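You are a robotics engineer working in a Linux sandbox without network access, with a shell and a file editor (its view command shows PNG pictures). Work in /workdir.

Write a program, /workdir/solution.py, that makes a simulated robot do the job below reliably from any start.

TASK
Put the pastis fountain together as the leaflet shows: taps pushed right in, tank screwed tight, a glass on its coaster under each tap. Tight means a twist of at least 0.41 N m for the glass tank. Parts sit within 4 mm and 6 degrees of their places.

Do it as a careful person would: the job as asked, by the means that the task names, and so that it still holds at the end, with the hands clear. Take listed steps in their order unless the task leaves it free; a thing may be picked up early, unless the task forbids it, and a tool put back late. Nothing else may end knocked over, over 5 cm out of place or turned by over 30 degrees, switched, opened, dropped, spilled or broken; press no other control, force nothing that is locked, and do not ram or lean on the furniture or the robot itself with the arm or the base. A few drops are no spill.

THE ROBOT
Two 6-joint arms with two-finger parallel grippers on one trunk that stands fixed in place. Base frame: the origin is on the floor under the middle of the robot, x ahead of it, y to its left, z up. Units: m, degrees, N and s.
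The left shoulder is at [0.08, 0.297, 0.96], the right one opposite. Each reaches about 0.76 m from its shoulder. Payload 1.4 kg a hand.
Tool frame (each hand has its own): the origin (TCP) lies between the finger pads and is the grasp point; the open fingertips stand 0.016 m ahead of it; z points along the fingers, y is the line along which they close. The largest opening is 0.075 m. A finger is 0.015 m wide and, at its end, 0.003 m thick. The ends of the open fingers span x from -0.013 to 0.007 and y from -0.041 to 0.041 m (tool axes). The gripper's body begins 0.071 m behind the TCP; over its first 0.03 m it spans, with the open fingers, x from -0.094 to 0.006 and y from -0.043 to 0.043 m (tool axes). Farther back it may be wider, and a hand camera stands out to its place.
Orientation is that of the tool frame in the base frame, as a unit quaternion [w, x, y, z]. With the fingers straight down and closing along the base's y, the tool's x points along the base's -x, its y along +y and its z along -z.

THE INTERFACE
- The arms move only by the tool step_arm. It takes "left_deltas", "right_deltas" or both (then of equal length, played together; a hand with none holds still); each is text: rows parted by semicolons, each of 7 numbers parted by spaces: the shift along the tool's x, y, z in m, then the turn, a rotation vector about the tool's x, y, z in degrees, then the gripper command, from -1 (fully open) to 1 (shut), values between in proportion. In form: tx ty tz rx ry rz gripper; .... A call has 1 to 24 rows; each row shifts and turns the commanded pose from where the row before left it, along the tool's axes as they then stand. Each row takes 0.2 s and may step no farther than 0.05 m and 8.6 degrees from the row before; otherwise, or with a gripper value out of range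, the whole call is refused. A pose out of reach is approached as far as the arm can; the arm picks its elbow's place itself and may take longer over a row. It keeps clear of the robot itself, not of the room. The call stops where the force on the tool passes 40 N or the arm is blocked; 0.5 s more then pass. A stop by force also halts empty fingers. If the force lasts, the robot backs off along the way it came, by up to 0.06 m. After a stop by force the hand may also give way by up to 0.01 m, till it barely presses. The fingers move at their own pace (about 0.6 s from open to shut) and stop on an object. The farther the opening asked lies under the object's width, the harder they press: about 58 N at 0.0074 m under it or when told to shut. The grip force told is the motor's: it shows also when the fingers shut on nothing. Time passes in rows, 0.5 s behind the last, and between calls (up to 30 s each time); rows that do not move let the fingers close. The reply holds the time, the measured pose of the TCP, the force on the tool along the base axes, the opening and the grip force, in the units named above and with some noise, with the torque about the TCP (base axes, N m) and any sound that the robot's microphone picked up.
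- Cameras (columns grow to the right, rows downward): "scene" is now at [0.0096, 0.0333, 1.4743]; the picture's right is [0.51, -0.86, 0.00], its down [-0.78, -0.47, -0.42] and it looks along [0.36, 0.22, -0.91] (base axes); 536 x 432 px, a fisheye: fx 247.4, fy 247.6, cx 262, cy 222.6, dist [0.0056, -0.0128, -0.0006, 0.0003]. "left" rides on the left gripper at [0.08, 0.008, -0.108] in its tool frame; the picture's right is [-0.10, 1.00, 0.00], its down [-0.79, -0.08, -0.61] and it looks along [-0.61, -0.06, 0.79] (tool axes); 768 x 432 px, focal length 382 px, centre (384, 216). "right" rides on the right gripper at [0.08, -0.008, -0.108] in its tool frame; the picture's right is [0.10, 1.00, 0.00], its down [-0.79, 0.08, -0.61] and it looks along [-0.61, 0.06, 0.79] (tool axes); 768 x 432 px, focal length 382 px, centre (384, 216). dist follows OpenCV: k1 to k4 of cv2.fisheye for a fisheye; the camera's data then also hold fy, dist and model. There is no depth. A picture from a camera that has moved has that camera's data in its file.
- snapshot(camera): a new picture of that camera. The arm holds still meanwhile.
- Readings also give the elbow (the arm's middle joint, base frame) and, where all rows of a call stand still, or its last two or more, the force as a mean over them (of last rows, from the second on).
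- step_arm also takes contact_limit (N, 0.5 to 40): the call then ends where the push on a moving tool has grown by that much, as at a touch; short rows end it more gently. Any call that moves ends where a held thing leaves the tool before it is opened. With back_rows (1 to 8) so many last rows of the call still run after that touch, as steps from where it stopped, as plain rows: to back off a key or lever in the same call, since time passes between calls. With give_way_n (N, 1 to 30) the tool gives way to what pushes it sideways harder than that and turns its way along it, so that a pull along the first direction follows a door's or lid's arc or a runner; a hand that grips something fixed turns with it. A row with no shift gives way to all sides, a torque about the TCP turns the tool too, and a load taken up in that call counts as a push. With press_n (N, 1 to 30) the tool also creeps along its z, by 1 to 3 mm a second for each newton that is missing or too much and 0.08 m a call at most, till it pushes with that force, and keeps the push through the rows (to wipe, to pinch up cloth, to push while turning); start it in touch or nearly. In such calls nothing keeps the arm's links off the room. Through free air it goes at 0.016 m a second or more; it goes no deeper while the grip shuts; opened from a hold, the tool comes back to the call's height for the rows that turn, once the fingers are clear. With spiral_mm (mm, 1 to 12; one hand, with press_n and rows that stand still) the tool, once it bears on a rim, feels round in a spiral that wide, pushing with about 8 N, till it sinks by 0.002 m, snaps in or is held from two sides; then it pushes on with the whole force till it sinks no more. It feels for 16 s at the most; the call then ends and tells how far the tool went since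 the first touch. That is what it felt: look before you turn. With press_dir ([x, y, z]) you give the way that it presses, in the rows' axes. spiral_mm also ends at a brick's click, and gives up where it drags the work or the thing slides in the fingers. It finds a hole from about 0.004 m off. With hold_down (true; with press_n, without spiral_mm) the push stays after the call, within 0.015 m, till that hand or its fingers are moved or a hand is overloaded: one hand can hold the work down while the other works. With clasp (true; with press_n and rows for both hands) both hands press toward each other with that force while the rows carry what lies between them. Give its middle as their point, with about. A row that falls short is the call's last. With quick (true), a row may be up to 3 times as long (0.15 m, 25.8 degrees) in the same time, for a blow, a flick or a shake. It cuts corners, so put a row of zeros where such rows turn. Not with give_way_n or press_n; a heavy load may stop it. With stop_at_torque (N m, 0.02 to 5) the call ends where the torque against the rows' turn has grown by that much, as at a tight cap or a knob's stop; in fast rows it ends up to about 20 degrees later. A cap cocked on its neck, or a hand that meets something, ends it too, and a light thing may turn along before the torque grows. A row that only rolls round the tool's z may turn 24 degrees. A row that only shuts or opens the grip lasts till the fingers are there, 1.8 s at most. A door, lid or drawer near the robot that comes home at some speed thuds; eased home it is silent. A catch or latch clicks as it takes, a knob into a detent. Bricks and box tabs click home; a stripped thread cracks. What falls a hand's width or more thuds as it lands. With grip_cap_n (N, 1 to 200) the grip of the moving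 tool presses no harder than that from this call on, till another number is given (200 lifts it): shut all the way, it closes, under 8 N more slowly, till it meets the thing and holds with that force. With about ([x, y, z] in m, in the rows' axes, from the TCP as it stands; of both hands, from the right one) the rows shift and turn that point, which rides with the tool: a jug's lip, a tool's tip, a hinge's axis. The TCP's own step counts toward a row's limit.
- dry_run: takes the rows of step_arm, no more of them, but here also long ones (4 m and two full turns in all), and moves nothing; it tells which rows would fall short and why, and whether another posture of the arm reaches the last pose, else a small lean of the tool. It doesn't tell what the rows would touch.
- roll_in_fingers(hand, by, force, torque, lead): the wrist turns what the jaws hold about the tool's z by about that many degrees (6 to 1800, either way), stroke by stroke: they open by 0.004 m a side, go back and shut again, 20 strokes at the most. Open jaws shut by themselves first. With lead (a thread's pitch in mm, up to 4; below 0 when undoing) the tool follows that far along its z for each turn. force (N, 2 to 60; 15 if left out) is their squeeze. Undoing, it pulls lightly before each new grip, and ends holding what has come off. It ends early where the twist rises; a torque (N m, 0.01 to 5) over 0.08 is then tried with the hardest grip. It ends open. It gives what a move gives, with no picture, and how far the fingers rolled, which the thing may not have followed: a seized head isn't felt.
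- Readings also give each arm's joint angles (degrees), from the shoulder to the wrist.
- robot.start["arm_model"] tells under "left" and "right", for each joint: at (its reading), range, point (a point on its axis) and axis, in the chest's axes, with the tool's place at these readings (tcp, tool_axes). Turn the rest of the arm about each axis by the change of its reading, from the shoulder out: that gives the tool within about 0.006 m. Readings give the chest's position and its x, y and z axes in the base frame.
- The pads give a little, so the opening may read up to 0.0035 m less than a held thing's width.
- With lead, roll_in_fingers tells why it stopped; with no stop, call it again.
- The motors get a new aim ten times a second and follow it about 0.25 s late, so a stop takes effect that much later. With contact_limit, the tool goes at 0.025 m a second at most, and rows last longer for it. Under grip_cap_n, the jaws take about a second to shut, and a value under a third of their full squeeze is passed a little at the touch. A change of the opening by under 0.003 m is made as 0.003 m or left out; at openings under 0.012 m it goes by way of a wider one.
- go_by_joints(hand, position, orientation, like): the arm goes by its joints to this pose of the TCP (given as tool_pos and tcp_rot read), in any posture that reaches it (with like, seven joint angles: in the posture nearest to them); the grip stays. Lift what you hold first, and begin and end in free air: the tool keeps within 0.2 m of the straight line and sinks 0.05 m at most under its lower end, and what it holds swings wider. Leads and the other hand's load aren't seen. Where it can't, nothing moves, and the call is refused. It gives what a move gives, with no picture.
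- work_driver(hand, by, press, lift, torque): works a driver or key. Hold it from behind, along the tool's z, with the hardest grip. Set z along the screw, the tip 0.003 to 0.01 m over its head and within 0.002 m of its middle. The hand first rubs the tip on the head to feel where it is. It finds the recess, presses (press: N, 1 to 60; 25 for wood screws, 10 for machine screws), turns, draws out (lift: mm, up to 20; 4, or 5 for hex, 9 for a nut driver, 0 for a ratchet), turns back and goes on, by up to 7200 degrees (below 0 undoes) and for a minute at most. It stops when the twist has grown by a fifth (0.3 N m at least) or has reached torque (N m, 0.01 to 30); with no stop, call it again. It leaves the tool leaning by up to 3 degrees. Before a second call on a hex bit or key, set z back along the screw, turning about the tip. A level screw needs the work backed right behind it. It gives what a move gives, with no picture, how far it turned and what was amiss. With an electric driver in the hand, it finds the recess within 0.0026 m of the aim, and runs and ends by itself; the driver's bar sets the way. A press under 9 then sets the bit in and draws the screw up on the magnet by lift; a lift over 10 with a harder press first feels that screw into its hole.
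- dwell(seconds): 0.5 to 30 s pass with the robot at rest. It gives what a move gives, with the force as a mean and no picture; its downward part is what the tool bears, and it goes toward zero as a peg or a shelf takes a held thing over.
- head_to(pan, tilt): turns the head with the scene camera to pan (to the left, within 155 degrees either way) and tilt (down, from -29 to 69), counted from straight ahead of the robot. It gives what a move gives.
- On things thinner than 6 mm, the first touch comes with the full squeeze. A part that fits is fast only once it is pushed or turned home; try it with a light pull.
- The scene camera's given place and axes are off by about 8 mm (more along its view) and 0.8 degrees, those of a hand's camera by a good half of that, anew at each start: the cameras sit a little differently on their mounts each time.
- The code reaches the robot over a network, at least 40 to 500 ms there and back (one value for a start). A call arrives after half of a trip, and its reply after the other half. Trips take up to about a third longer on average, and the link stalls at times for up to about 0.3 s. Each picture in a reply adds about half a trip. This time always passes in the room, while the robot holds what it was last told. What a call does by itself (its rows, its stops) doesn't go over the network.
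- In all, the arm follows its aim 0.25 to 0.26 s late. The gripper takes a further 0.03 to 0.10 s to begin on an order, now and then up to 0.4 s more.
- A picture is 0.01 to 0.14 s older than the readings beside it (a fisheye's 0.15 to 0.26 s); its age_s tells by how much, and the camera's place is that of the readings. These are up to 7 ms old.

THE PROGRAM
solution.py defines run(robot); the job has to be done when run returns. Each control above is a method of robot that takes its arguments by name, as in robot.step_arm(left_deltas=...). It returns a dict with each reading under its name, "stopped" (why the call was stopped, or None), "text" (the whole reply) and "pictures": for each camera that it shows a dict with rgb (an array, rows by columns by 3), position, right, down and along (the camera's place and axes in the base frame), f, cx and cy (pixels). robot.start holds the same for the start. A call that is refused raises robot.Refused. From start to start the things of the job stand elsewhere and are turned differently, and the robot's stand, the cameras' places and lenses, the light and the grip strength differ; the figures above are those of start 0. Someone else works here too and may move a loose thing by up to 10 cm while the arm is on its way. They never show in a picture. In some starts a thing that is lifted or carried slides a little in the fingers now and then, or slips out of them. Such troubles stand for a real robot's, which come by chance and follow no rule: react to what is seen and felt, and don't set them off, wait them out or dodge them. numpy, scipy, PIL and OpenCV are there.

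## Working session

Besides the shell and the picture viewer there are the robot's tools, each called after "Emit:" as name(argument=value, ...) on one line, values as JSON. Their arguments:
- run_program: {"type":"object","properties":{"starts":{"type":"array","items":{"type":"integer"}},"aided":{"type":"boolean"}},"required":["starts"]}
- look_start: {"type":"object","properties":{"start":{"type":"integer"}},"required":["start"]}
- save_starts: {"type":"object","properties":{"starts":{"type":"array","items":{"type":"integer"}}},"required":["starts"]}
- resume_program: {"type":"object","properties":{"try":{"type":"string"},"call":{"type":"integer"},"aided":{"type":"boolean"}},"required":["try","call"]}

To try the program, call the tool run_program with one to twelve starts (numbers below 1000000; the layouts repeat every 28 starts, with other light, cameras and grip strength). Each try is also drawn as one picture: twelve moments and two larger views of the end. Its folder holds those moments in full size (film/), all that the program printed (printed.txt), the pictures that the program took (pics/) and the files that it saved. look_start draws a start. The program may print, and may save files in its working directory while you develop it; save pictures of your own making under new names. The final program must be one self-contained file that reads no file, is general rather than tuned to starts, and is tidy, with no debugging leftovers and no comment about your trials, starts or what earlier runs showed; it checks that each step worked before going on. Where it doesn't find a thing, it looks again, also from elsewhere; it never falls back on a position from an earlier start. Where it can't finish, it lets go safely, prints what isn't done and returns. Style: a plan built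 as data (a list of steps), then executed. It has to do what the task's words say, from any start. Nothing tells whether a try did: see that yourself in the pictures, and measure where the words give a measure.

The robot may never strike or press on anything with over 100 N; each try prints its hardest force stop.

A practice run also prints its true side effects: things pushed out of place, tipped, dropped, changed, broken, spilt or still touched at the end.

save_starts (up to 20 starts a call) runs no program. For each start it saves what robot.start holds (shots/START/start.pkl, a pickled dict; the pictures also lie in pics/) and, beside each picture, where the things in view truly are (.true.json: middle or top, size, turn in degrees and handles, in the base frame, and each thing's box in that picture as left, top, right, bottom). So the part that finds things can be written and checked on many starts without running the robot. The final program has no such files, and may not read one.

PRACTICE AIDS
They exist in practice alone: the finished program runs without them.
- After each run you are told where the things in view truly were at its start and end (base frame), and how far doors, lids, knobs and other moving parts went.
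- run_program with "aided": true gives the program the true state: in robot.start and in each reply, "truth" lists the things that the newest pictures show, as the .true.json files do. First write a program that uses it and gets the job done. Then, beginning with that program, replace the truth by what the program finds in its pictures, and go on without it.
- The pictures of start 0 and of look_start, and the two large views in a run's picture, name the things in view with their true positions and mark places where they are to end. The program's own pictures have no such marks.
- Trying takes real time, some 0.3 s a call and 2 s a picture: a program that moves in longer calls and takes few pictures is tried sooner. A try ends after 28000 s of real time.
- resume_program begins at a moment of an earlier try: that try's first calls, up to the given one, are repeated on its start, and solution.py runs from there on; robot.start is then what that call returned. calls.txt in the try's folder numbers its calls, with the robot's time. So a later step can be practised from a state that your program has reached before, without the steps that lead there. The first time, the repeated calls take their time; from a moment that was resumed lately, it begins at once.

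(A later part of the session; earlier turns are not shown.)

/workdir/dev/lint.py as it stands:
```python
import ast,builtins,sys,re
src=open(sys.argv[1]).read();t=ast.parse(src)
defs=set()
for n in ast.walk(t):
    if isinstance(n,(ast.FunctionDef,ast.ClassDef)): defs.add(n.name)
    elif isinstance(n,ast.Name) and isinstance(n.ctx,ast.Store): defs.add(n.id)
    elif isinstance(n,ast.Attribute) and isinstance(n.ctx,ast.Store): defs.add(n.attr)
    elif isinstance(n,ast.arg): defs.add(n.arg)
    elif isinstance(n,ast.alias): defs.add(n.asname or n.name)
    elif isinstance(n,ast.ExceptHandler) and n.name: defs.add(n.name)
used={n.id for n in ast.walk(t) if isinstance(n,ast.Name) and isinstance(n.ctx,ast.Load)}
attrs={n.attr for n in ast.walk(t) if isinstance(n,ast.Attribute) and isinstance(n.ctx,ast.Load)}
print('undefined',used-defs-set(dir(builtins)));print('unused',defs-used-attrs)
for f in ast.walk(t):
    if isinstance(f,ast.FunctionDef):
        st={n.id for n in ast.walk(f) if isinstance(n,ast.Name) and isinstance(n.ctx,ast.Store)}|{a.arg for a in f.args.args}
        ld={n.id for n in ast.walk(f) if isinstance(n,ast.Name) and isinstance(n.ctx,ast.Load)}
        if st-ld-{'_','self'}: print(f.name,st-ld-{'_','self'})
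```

View /workdir/dev/m_1015.png

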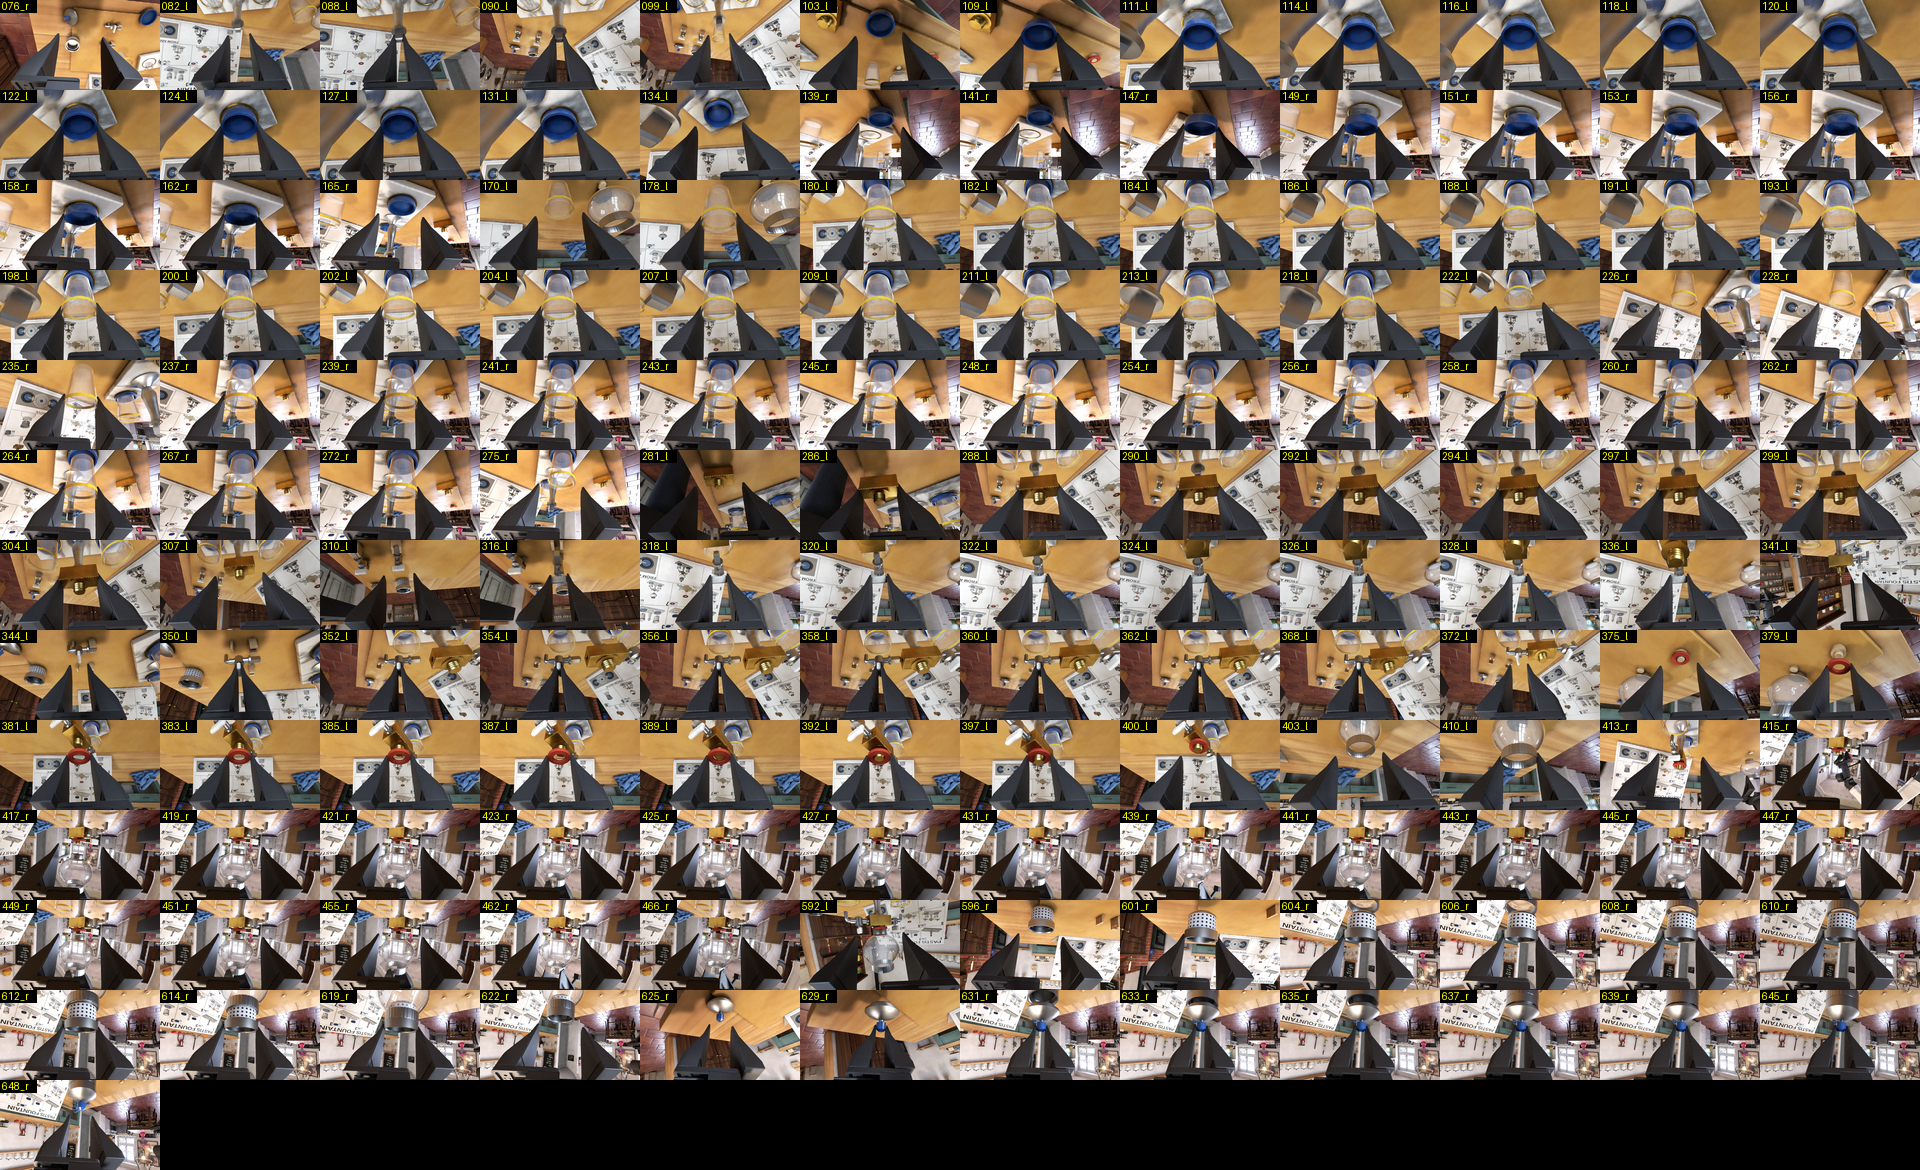

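View /workdir/dev/m_1017.png

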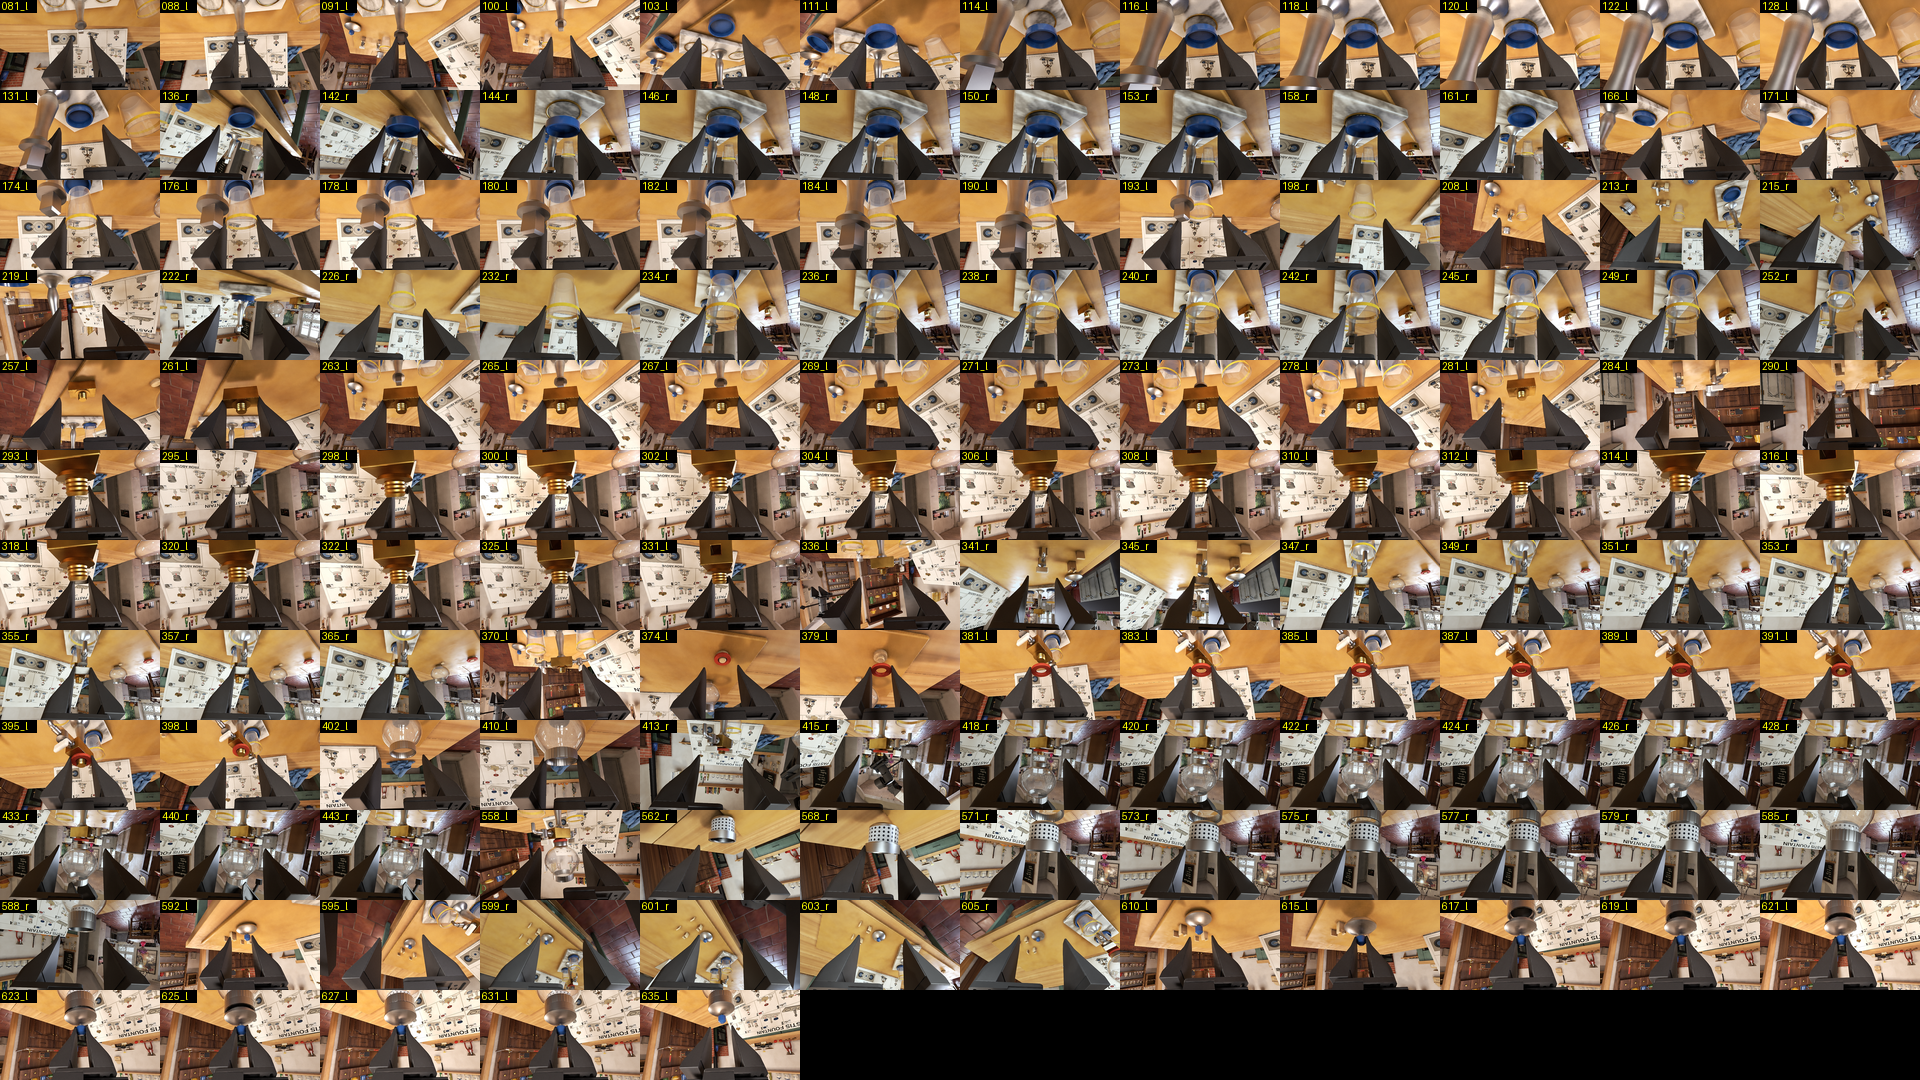

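View /workdir/dev/m_1018.png

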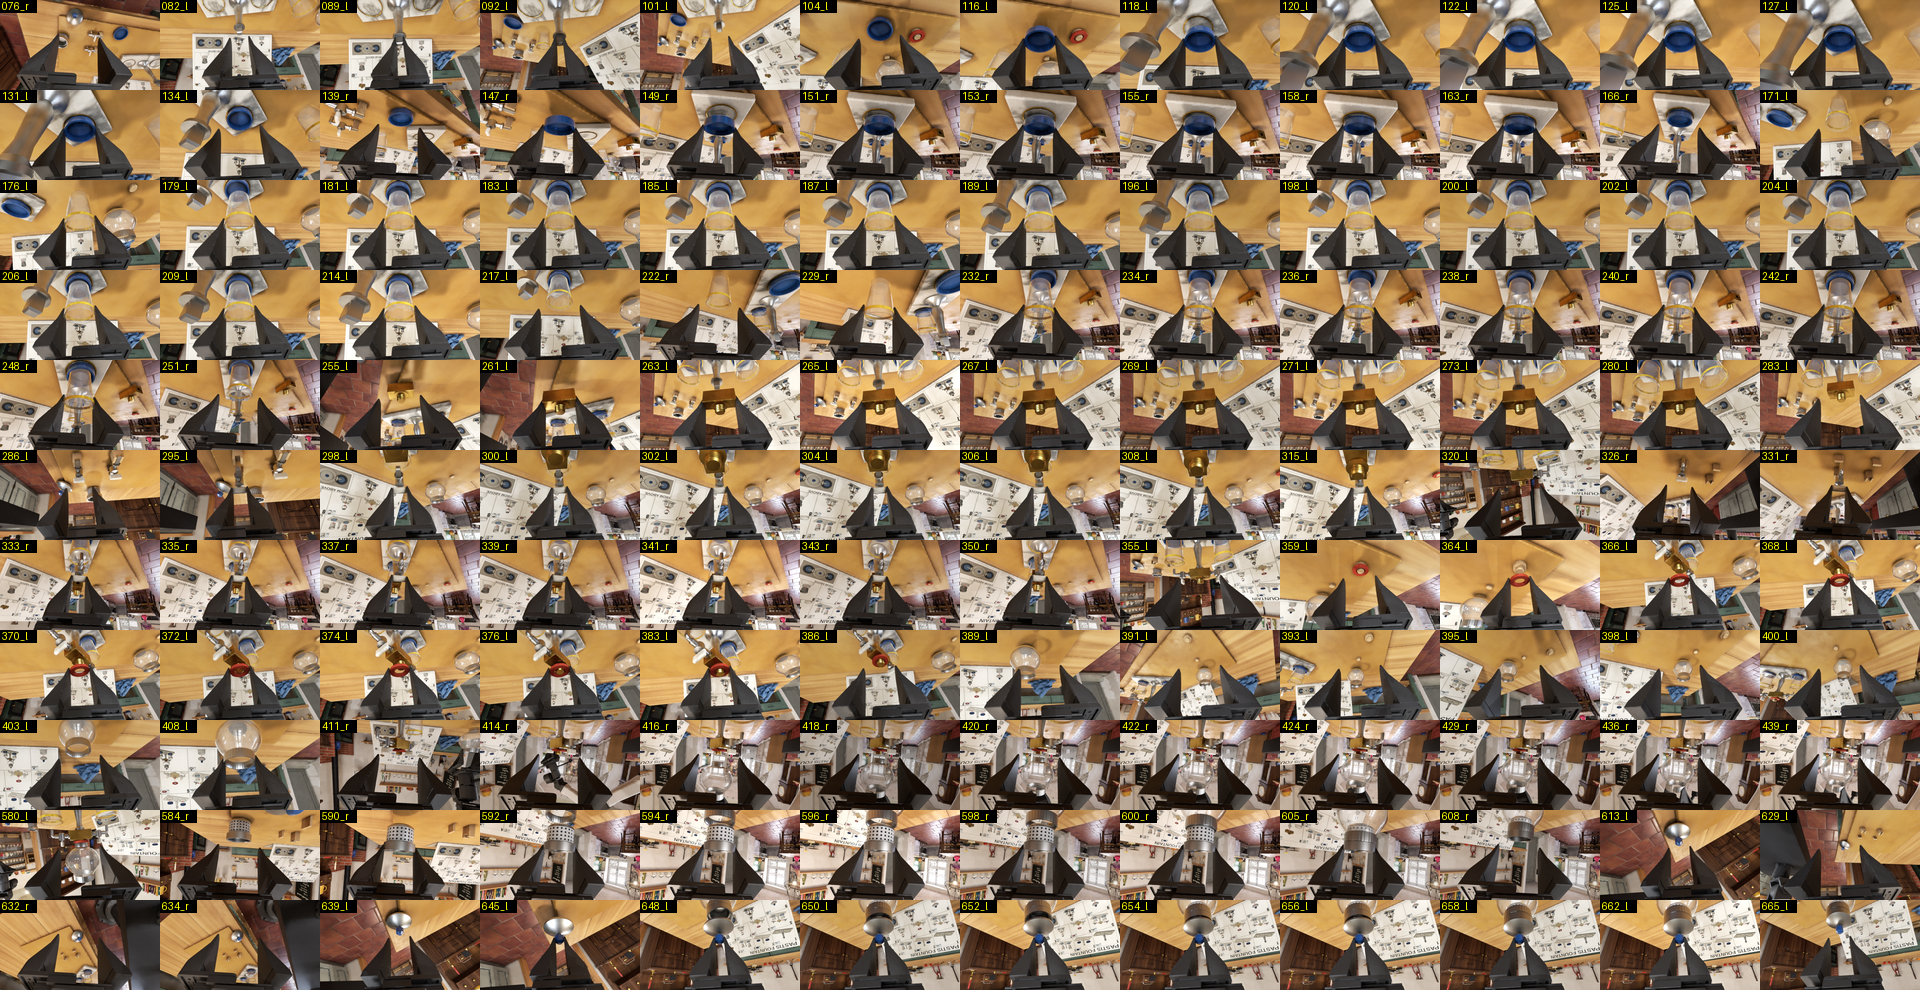

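View /workdir/dev/m_1011.png

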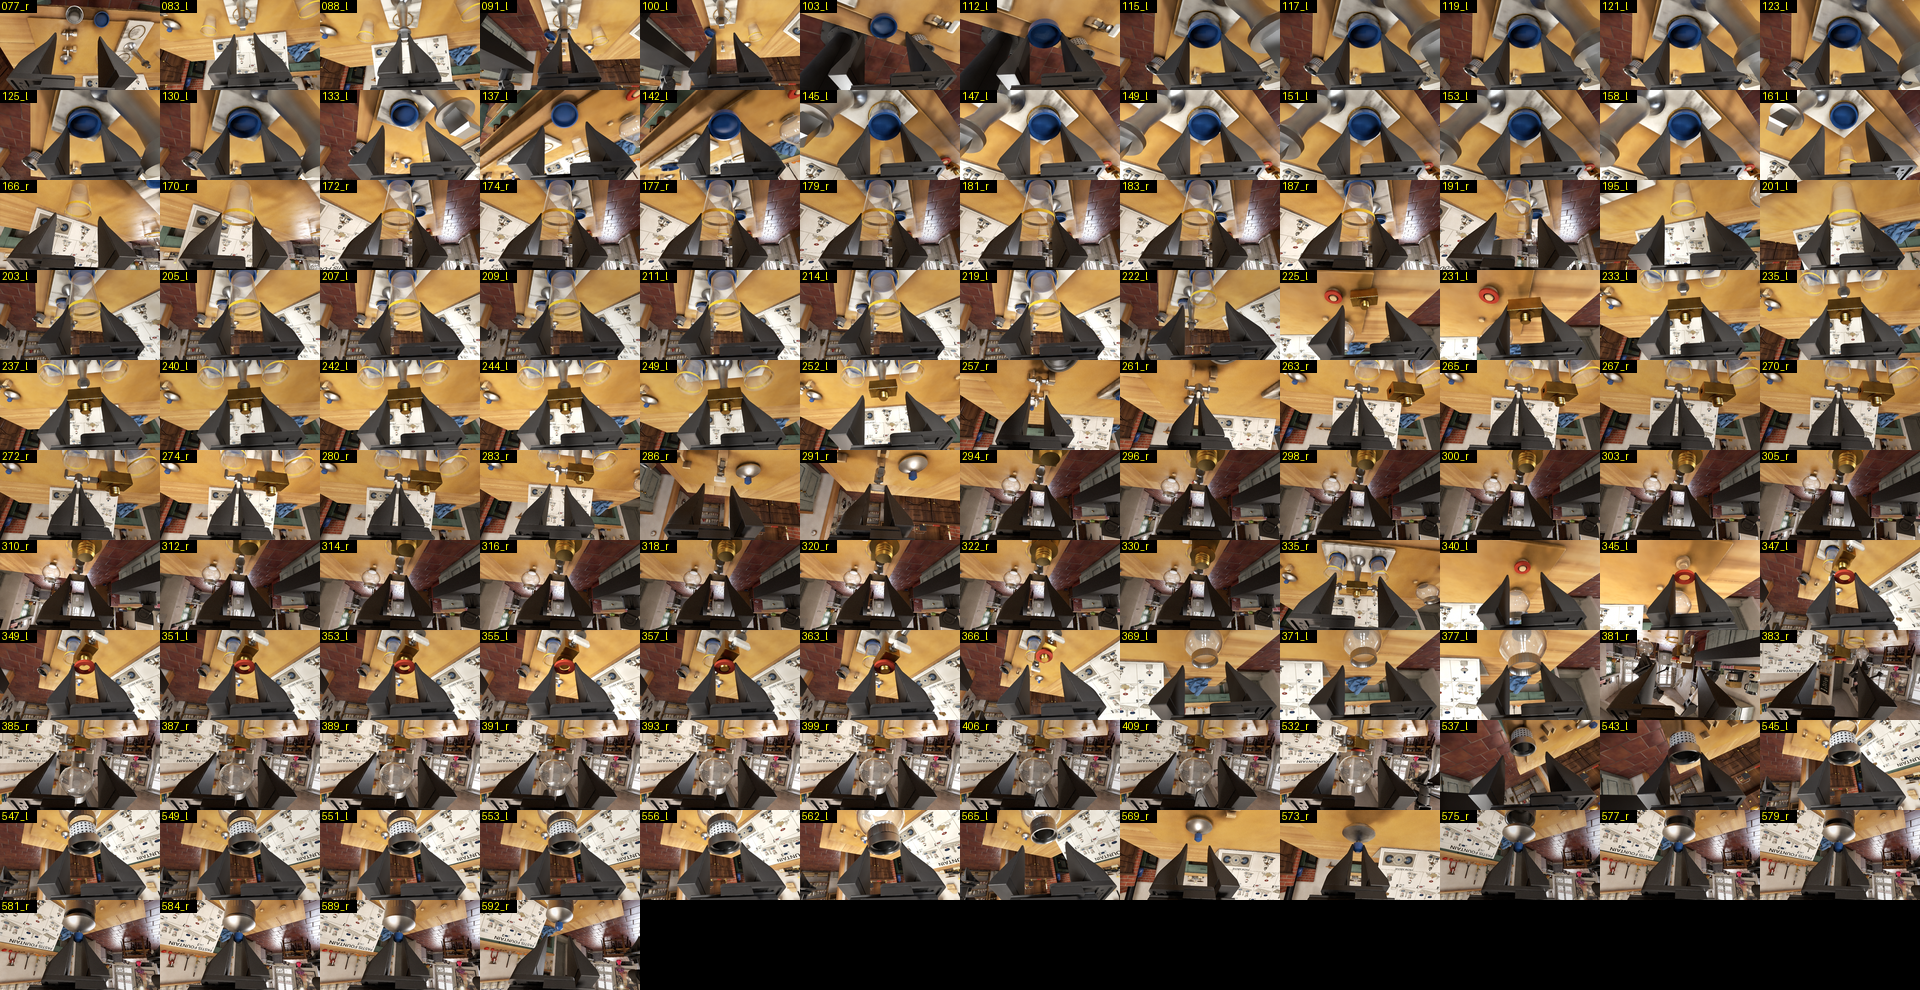

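View /workdir/dev/m_1012.png

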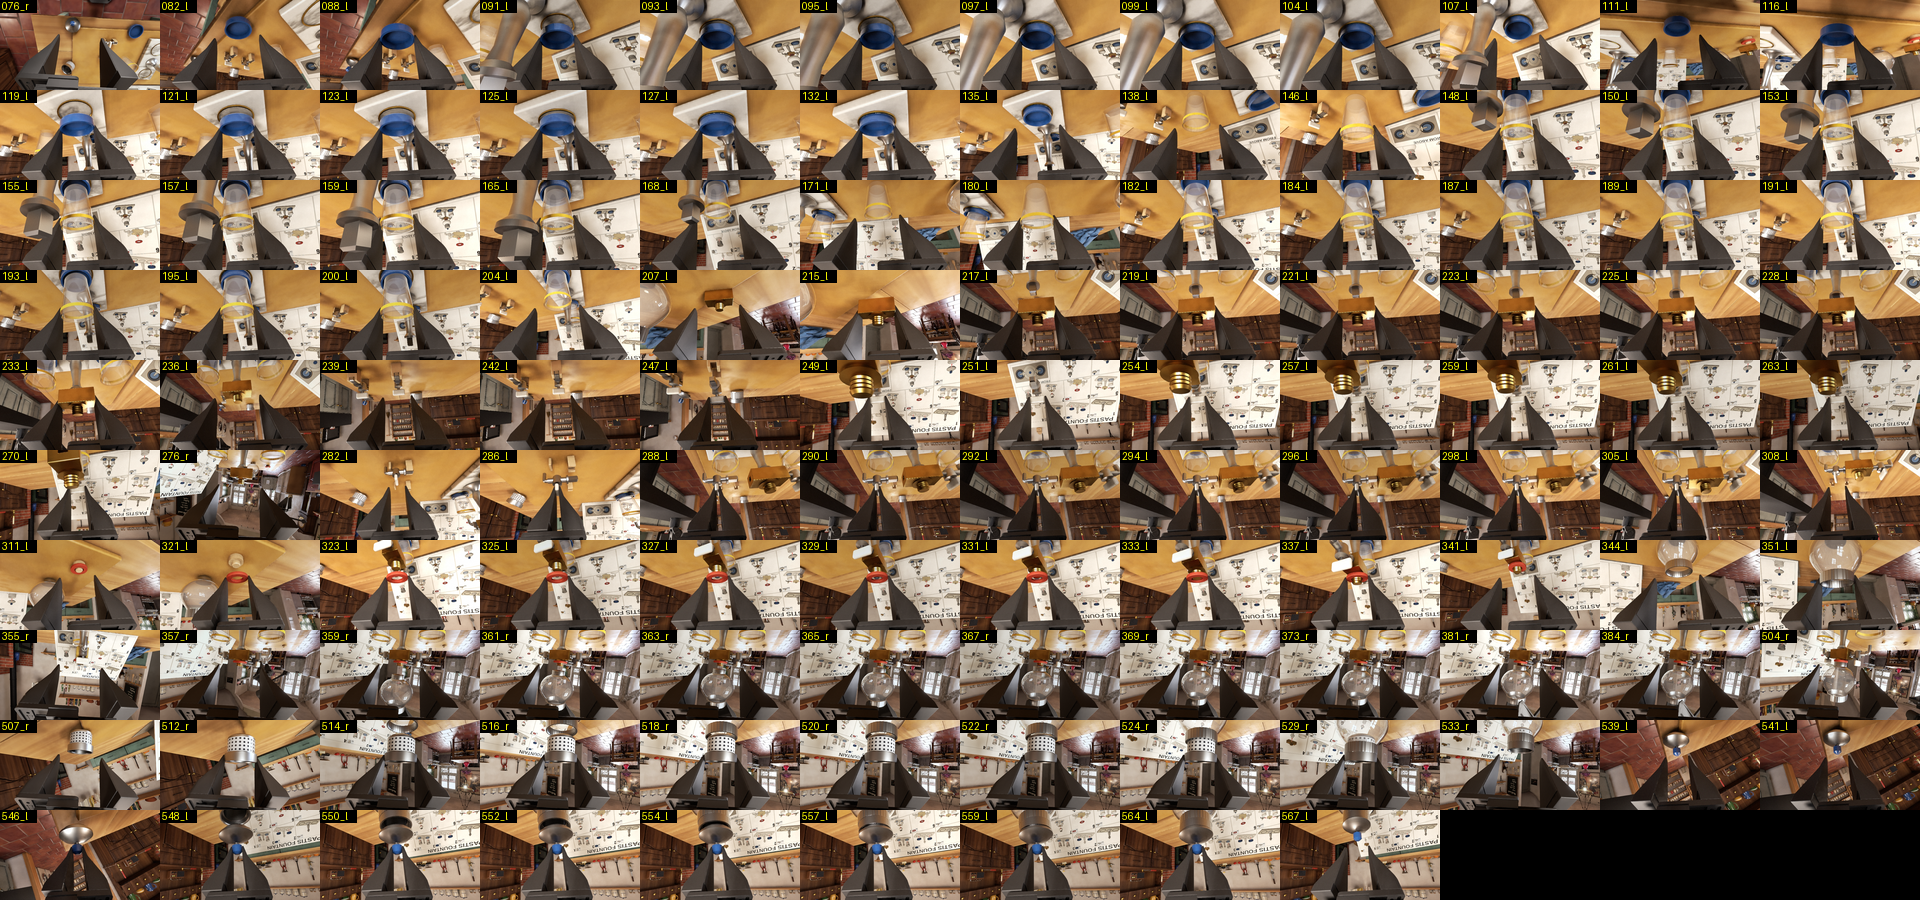

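View /workdir/dev/m_1013.png

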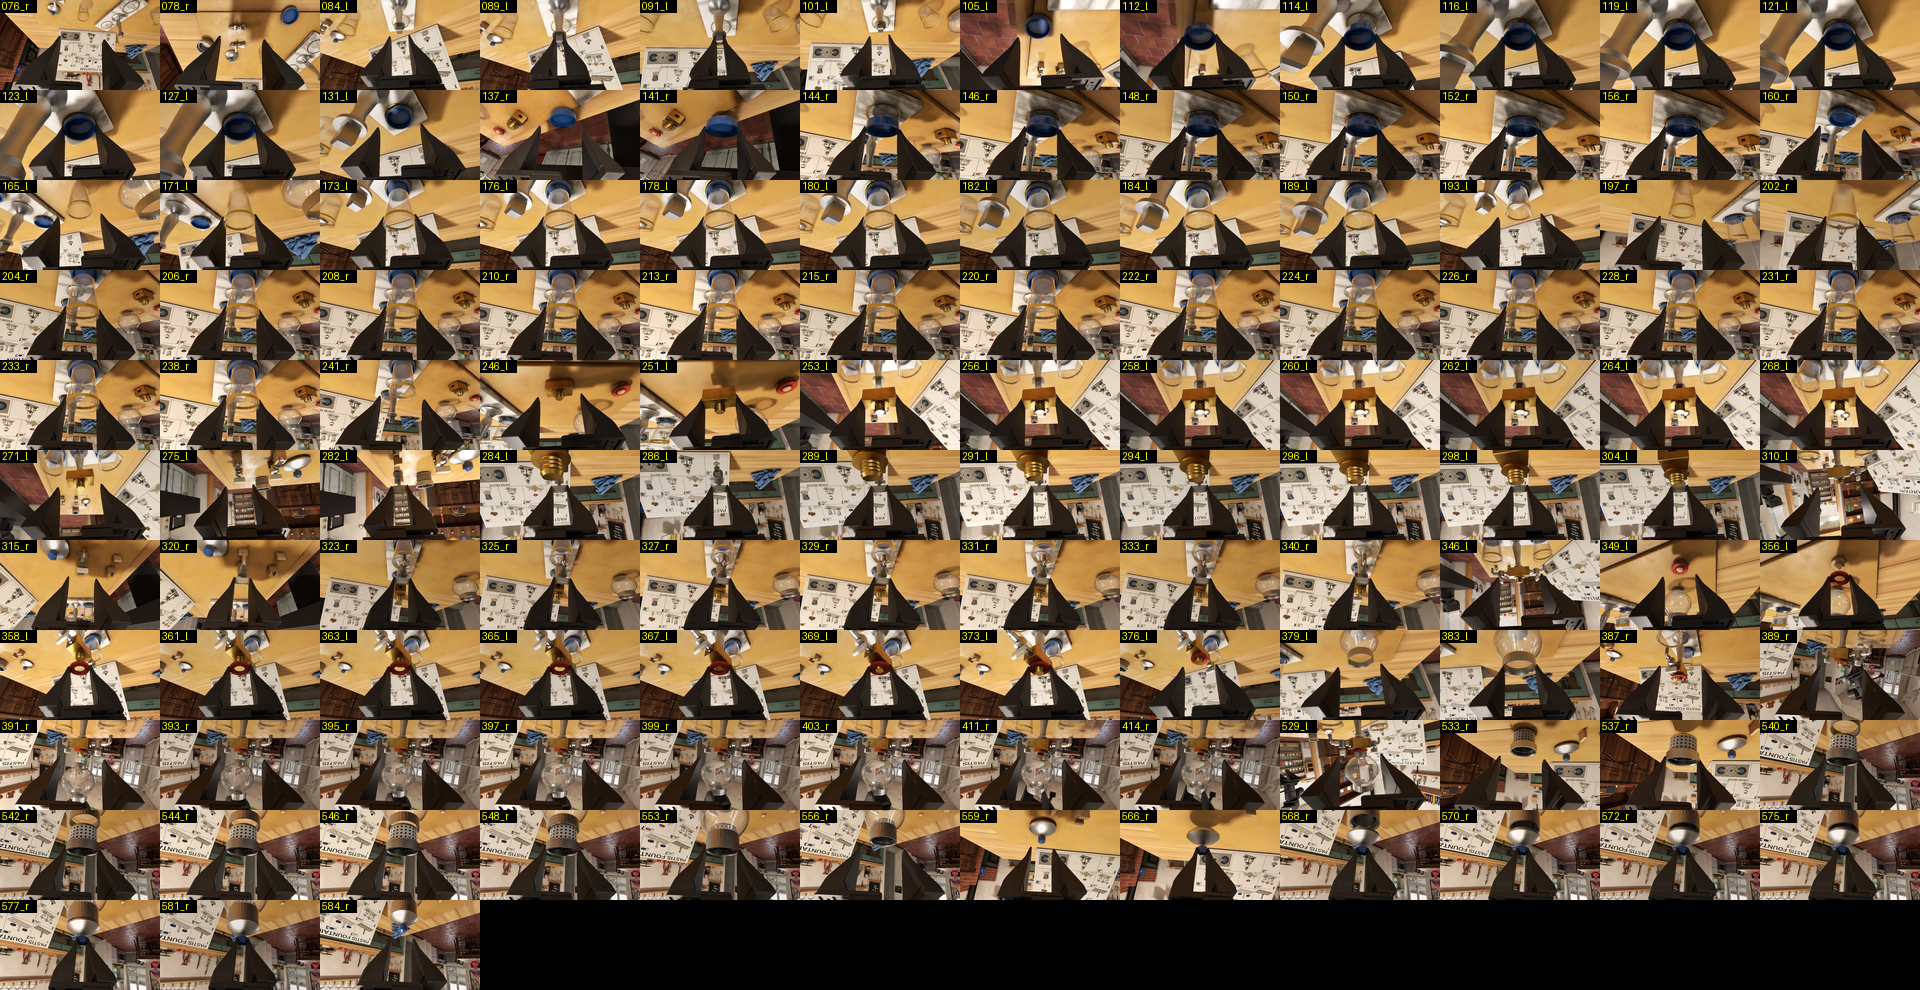

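View /workdir/dev/m_1016.png

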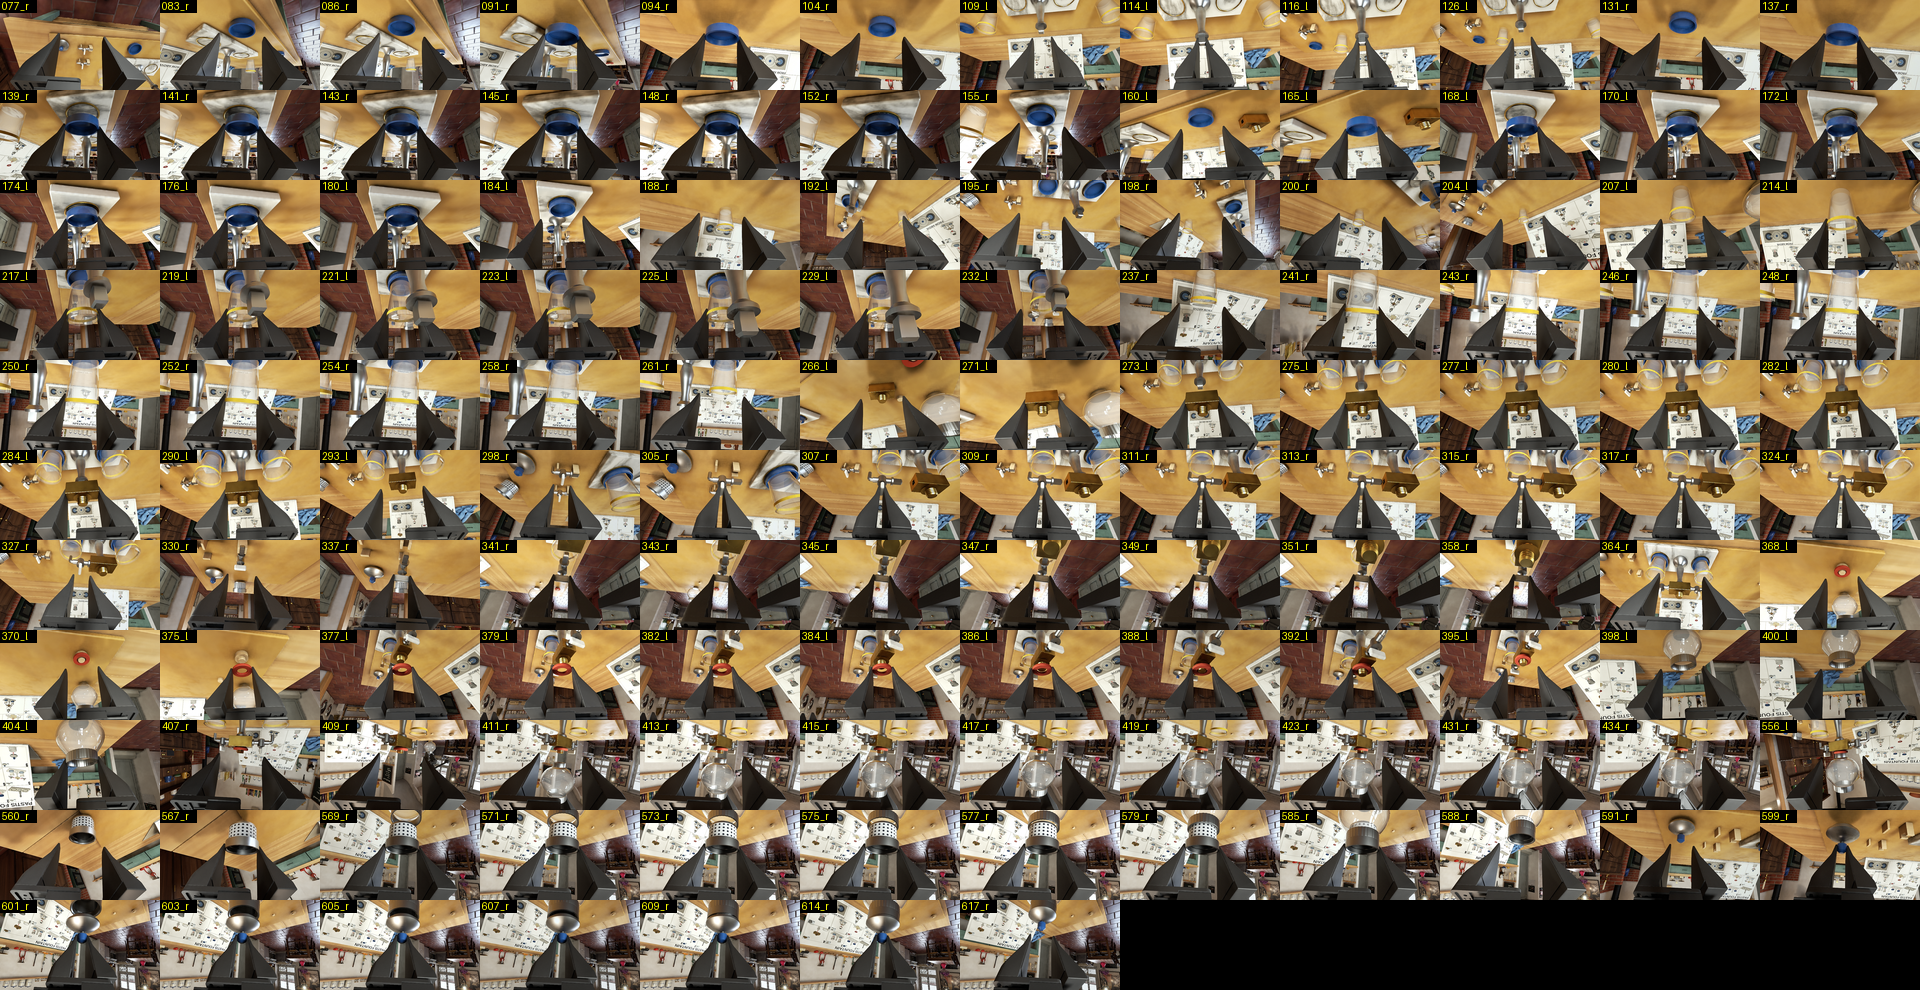

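View /workdir/dev/m_1019.png

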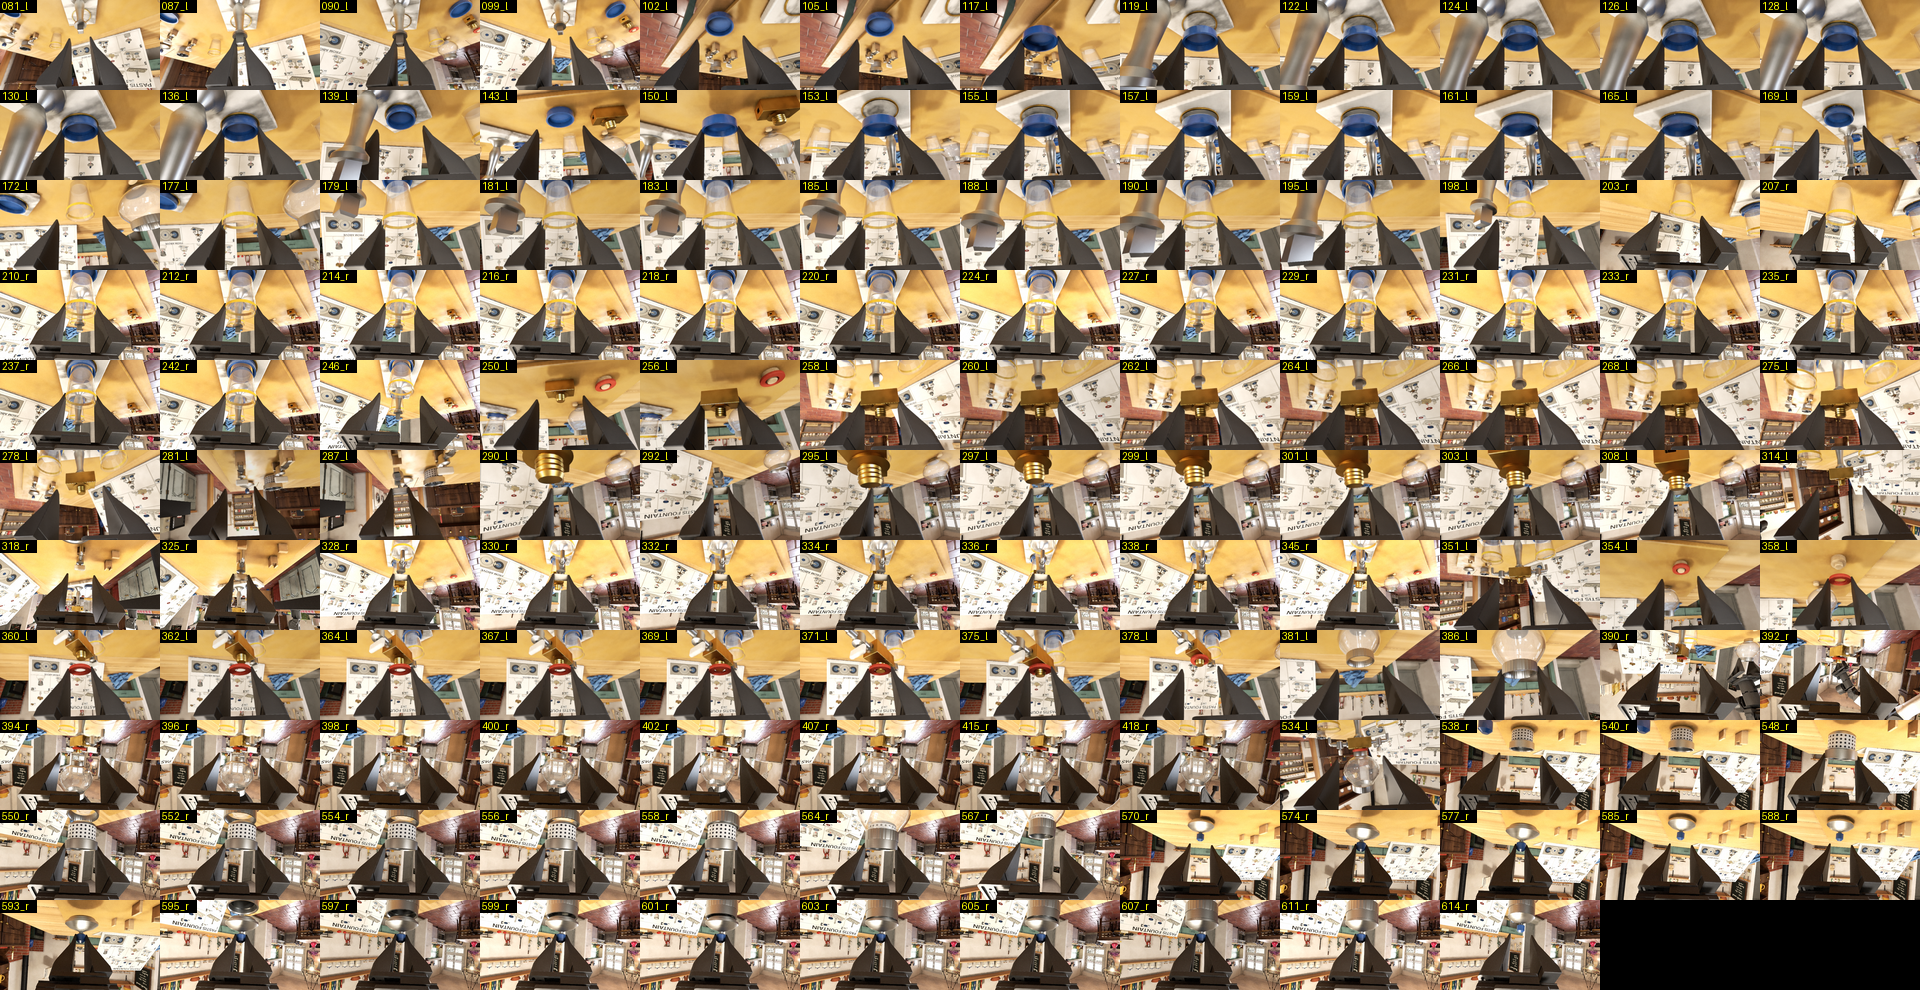

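```bash
cd /workdir && python3 - <<'EOF'
import numpy as np
# true end places as told by the tries: foot (x, y, yaw), block yaw, coasters, glasses, taps (x, y, yaw), tank, sieve, lid
T={1010:((.469,.15,-170),8,[(.539,.163),(.399,.137)],[(.4,.136)],[(.425,.145,-174)],[(.469,.15),(.469,.149),(.47,.149)]),
1011:((.411,.045,-90),88,[(.411,.116),(.412,-.027)],[(.413,.115),(.411,-.028)],[(.41,.001,-90),(.413,.089,88)],[(.411,.045),(.412,.045),(.413,.045)]),
1012:((.502,.121,-1),177,[(.431,.122),(.573,.12)],[(.432,.12)],[(.458,.124,176)],[(.502,.121),(.501,.121),(.5,.121)]),
1013:((.433,.045,-170),-172,[(.363,.033)],[(.505,.057),(.364,.035)],[(.476,.052,8),(.389,.04,-173)],[(.433,.045),(.432,.045),(.431,.046)]),
1014:((.48,.112,-2),-2,[(.408,.114),(.552,.11)],[(.41,.112)],[(.436,.113,179)],[(.48,.112),(.48,.112),(.481,.112)]),
1015:((.431,.105,30),28,[(.494,.141),(.369,.07)],[(.495,.14),(.371,.071)],[(.392,.085,-152),(.47,.126,28)],[(.431,.105),(.431,.106),(.432,.107)]),
1016:((.444,-.006,-90),-92,[(.444,.066),(.445,-.077)],[(.446,-.079),(.443,.068)],[(.443,-.049,-91),(.446,.038,88)],[(.444,-.006),(.445,-.006),(.445,-.007)]),
1017:((.515,.094,-150),27,[(.578,.129),(.454,.058)],[(.454,.058)],[(.476,.074,-153)],[(.515,.094),(.515,.094),(.514,.094)]),
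1018:((.464,.1,40),38,[(.52,.146),(.41,.054)],[(.521,.146),(.412,.054)],[(.429,.073,-144)],[(.464,.1),(.465,.099),(.465,.099)]),
1019:((.514,.1,40),-142,[(.459,.053),(.57,.146)],[(.571,.146),(.46,.055)],[(.548,.127,38),(.479,.073,-143)],[(.514,.1),(.514,.101),(.515,.101)])}
d=lambda a:np.array([np.cos(np.radians(a)),np.sin(np.radians(a))]);w=lambda a:abs((a+90)%180-90)
for s,(f,b,co,gl,ta,top) in T.items():
    c=np.array(f[:2]);off=lambda P,r,a:1000*max(min(np.linalg.norm(np.array(p[:2])-c-k*r*d(a)) for k in(1,-1)) for p in P)
    print(s,'mm: coasters %.1f glasses %.1f taps %.1f tank/sieve/lid %.1f | deg: block %d taps %d'%(off(co,.072,f[2]),off(gl,.072,f[2]),off(ta,.044,b),off(top,0,0),w(b-f[2]),max(w(t[2]-b) for t in ta)))
EOF
python3 -m py_compile solution.py && python3 dev/lint.py solution.py; md5sum solution.py
echo "--- imports / file access / prints / leftovers"; grep -nE "^(import|from) |open\(|pickle|imread|imwrite|np\.(load|save)|truth|print\(|TODO|debug|trial|start ?[0-9]" solution.py
```

```text
1010 mm: coasters 1.0 glasses 2.4 taps 1.2 tank/sieve/lid 1.4 | deg: block 2 taps 2
1011 mm: coasters 1.0 glasses 2.8 taps 0.5 tank/sieve/lid 2.0 | deg: block 2 taps 2
1012 mm: coasters 1.0 glasses 3.0 taps 0.7 tank/sieve/lid 2.0 | deg: block 2 taps 1
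1013 mm: coasters 1.0 glasses 3.1 taps 1.2 tank/sieve/lid 2.2 | deg: block 2 taps 1
1014 mm: coasters 0.5 glasses 3.2 taps 0.5 tank/sieve/lid 1.0 | deg: block 0 taps 1
1015 mm: coasters 1.1 glasses 3.1 taps 0.7 tank/sieve/lid 2.2 | deg: block 2 taps 0
1016 mm: coasters 1.4 glasses 2.2 taps 1.1 tank/sieve/lid 1.4 | deg: block 2 taps 1
1017 mm: coasters 1.4 glasses 1.4 taps 0.2 tank/sieve/lid 1.0 | deg: block 3 taps 0
1018 mm: coasters 1.2 glasses 3.2 taps 0.3 tank/sieve/lid 1.4 | deg: block 2 taps 2
1019 mm: coasters 0.9 glasses 1.9 taps 0.7 tank/sieve/lid 1.4 | deg: block 2 taps 1
undefined set()
unused {'_'}
599ba0809412d8bd72fdade4af6160d5  solution.py
--- imports / file access / prints / leftovers
2:import collections
3:import contextlib
4:import copy
5:import functools
6:import itertools
8:import cv2
9:import numpy as np
10:from scipy import linalg, ndimage, optimize, sparse
11:from scipy.spatial import ConvexHull
12:from scipy.spatial.transform import Rotation
1556:    trial = room.copy()
1557:    own = trial.things[room.things.index(thing)]
1559:    return hold_costs(trial, own, step, seat[None], True)[0]
1631:    trial, fitted = room.copy(), []
1632:    foot = trial.all_of(FOOT)[0]
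1634:        cost, moves = (0.0, []) if place is None else rehearse_moves(trial, place)
1636:            things = [thing for thing in trial.all_of(step.kind) if thing not in fitted]
1637:            thing = best_part(trial, things, [own for own in steps[index:] if own.kind is step.kind], foot.place)
1638:            cost += stopover(trial, thing, step, foot.place @ step.on_foot)[0]
1646:    return cost, [(room.things[trial.things.index(thing)], spot) for thing, spot in moves]
1664:    trials = [rehearse(room, steps)]
1665:    while len(trials) < 40 and costs.min(initial=np.inf) < min(cost for cost, _ in trials) - 0.4 * len(trials):
1667:        trials.append(rehearse(room, steps, place))
1669:    cost, moves = min(trials, key=lambda own: own[0])
2433:            print(f"Stopped because {trouble}.")
2434:            print("Not done:", ", ".join(step.name for step in self.plan if step not in self.done))
2436:            print("The fountain is assembled.")
```

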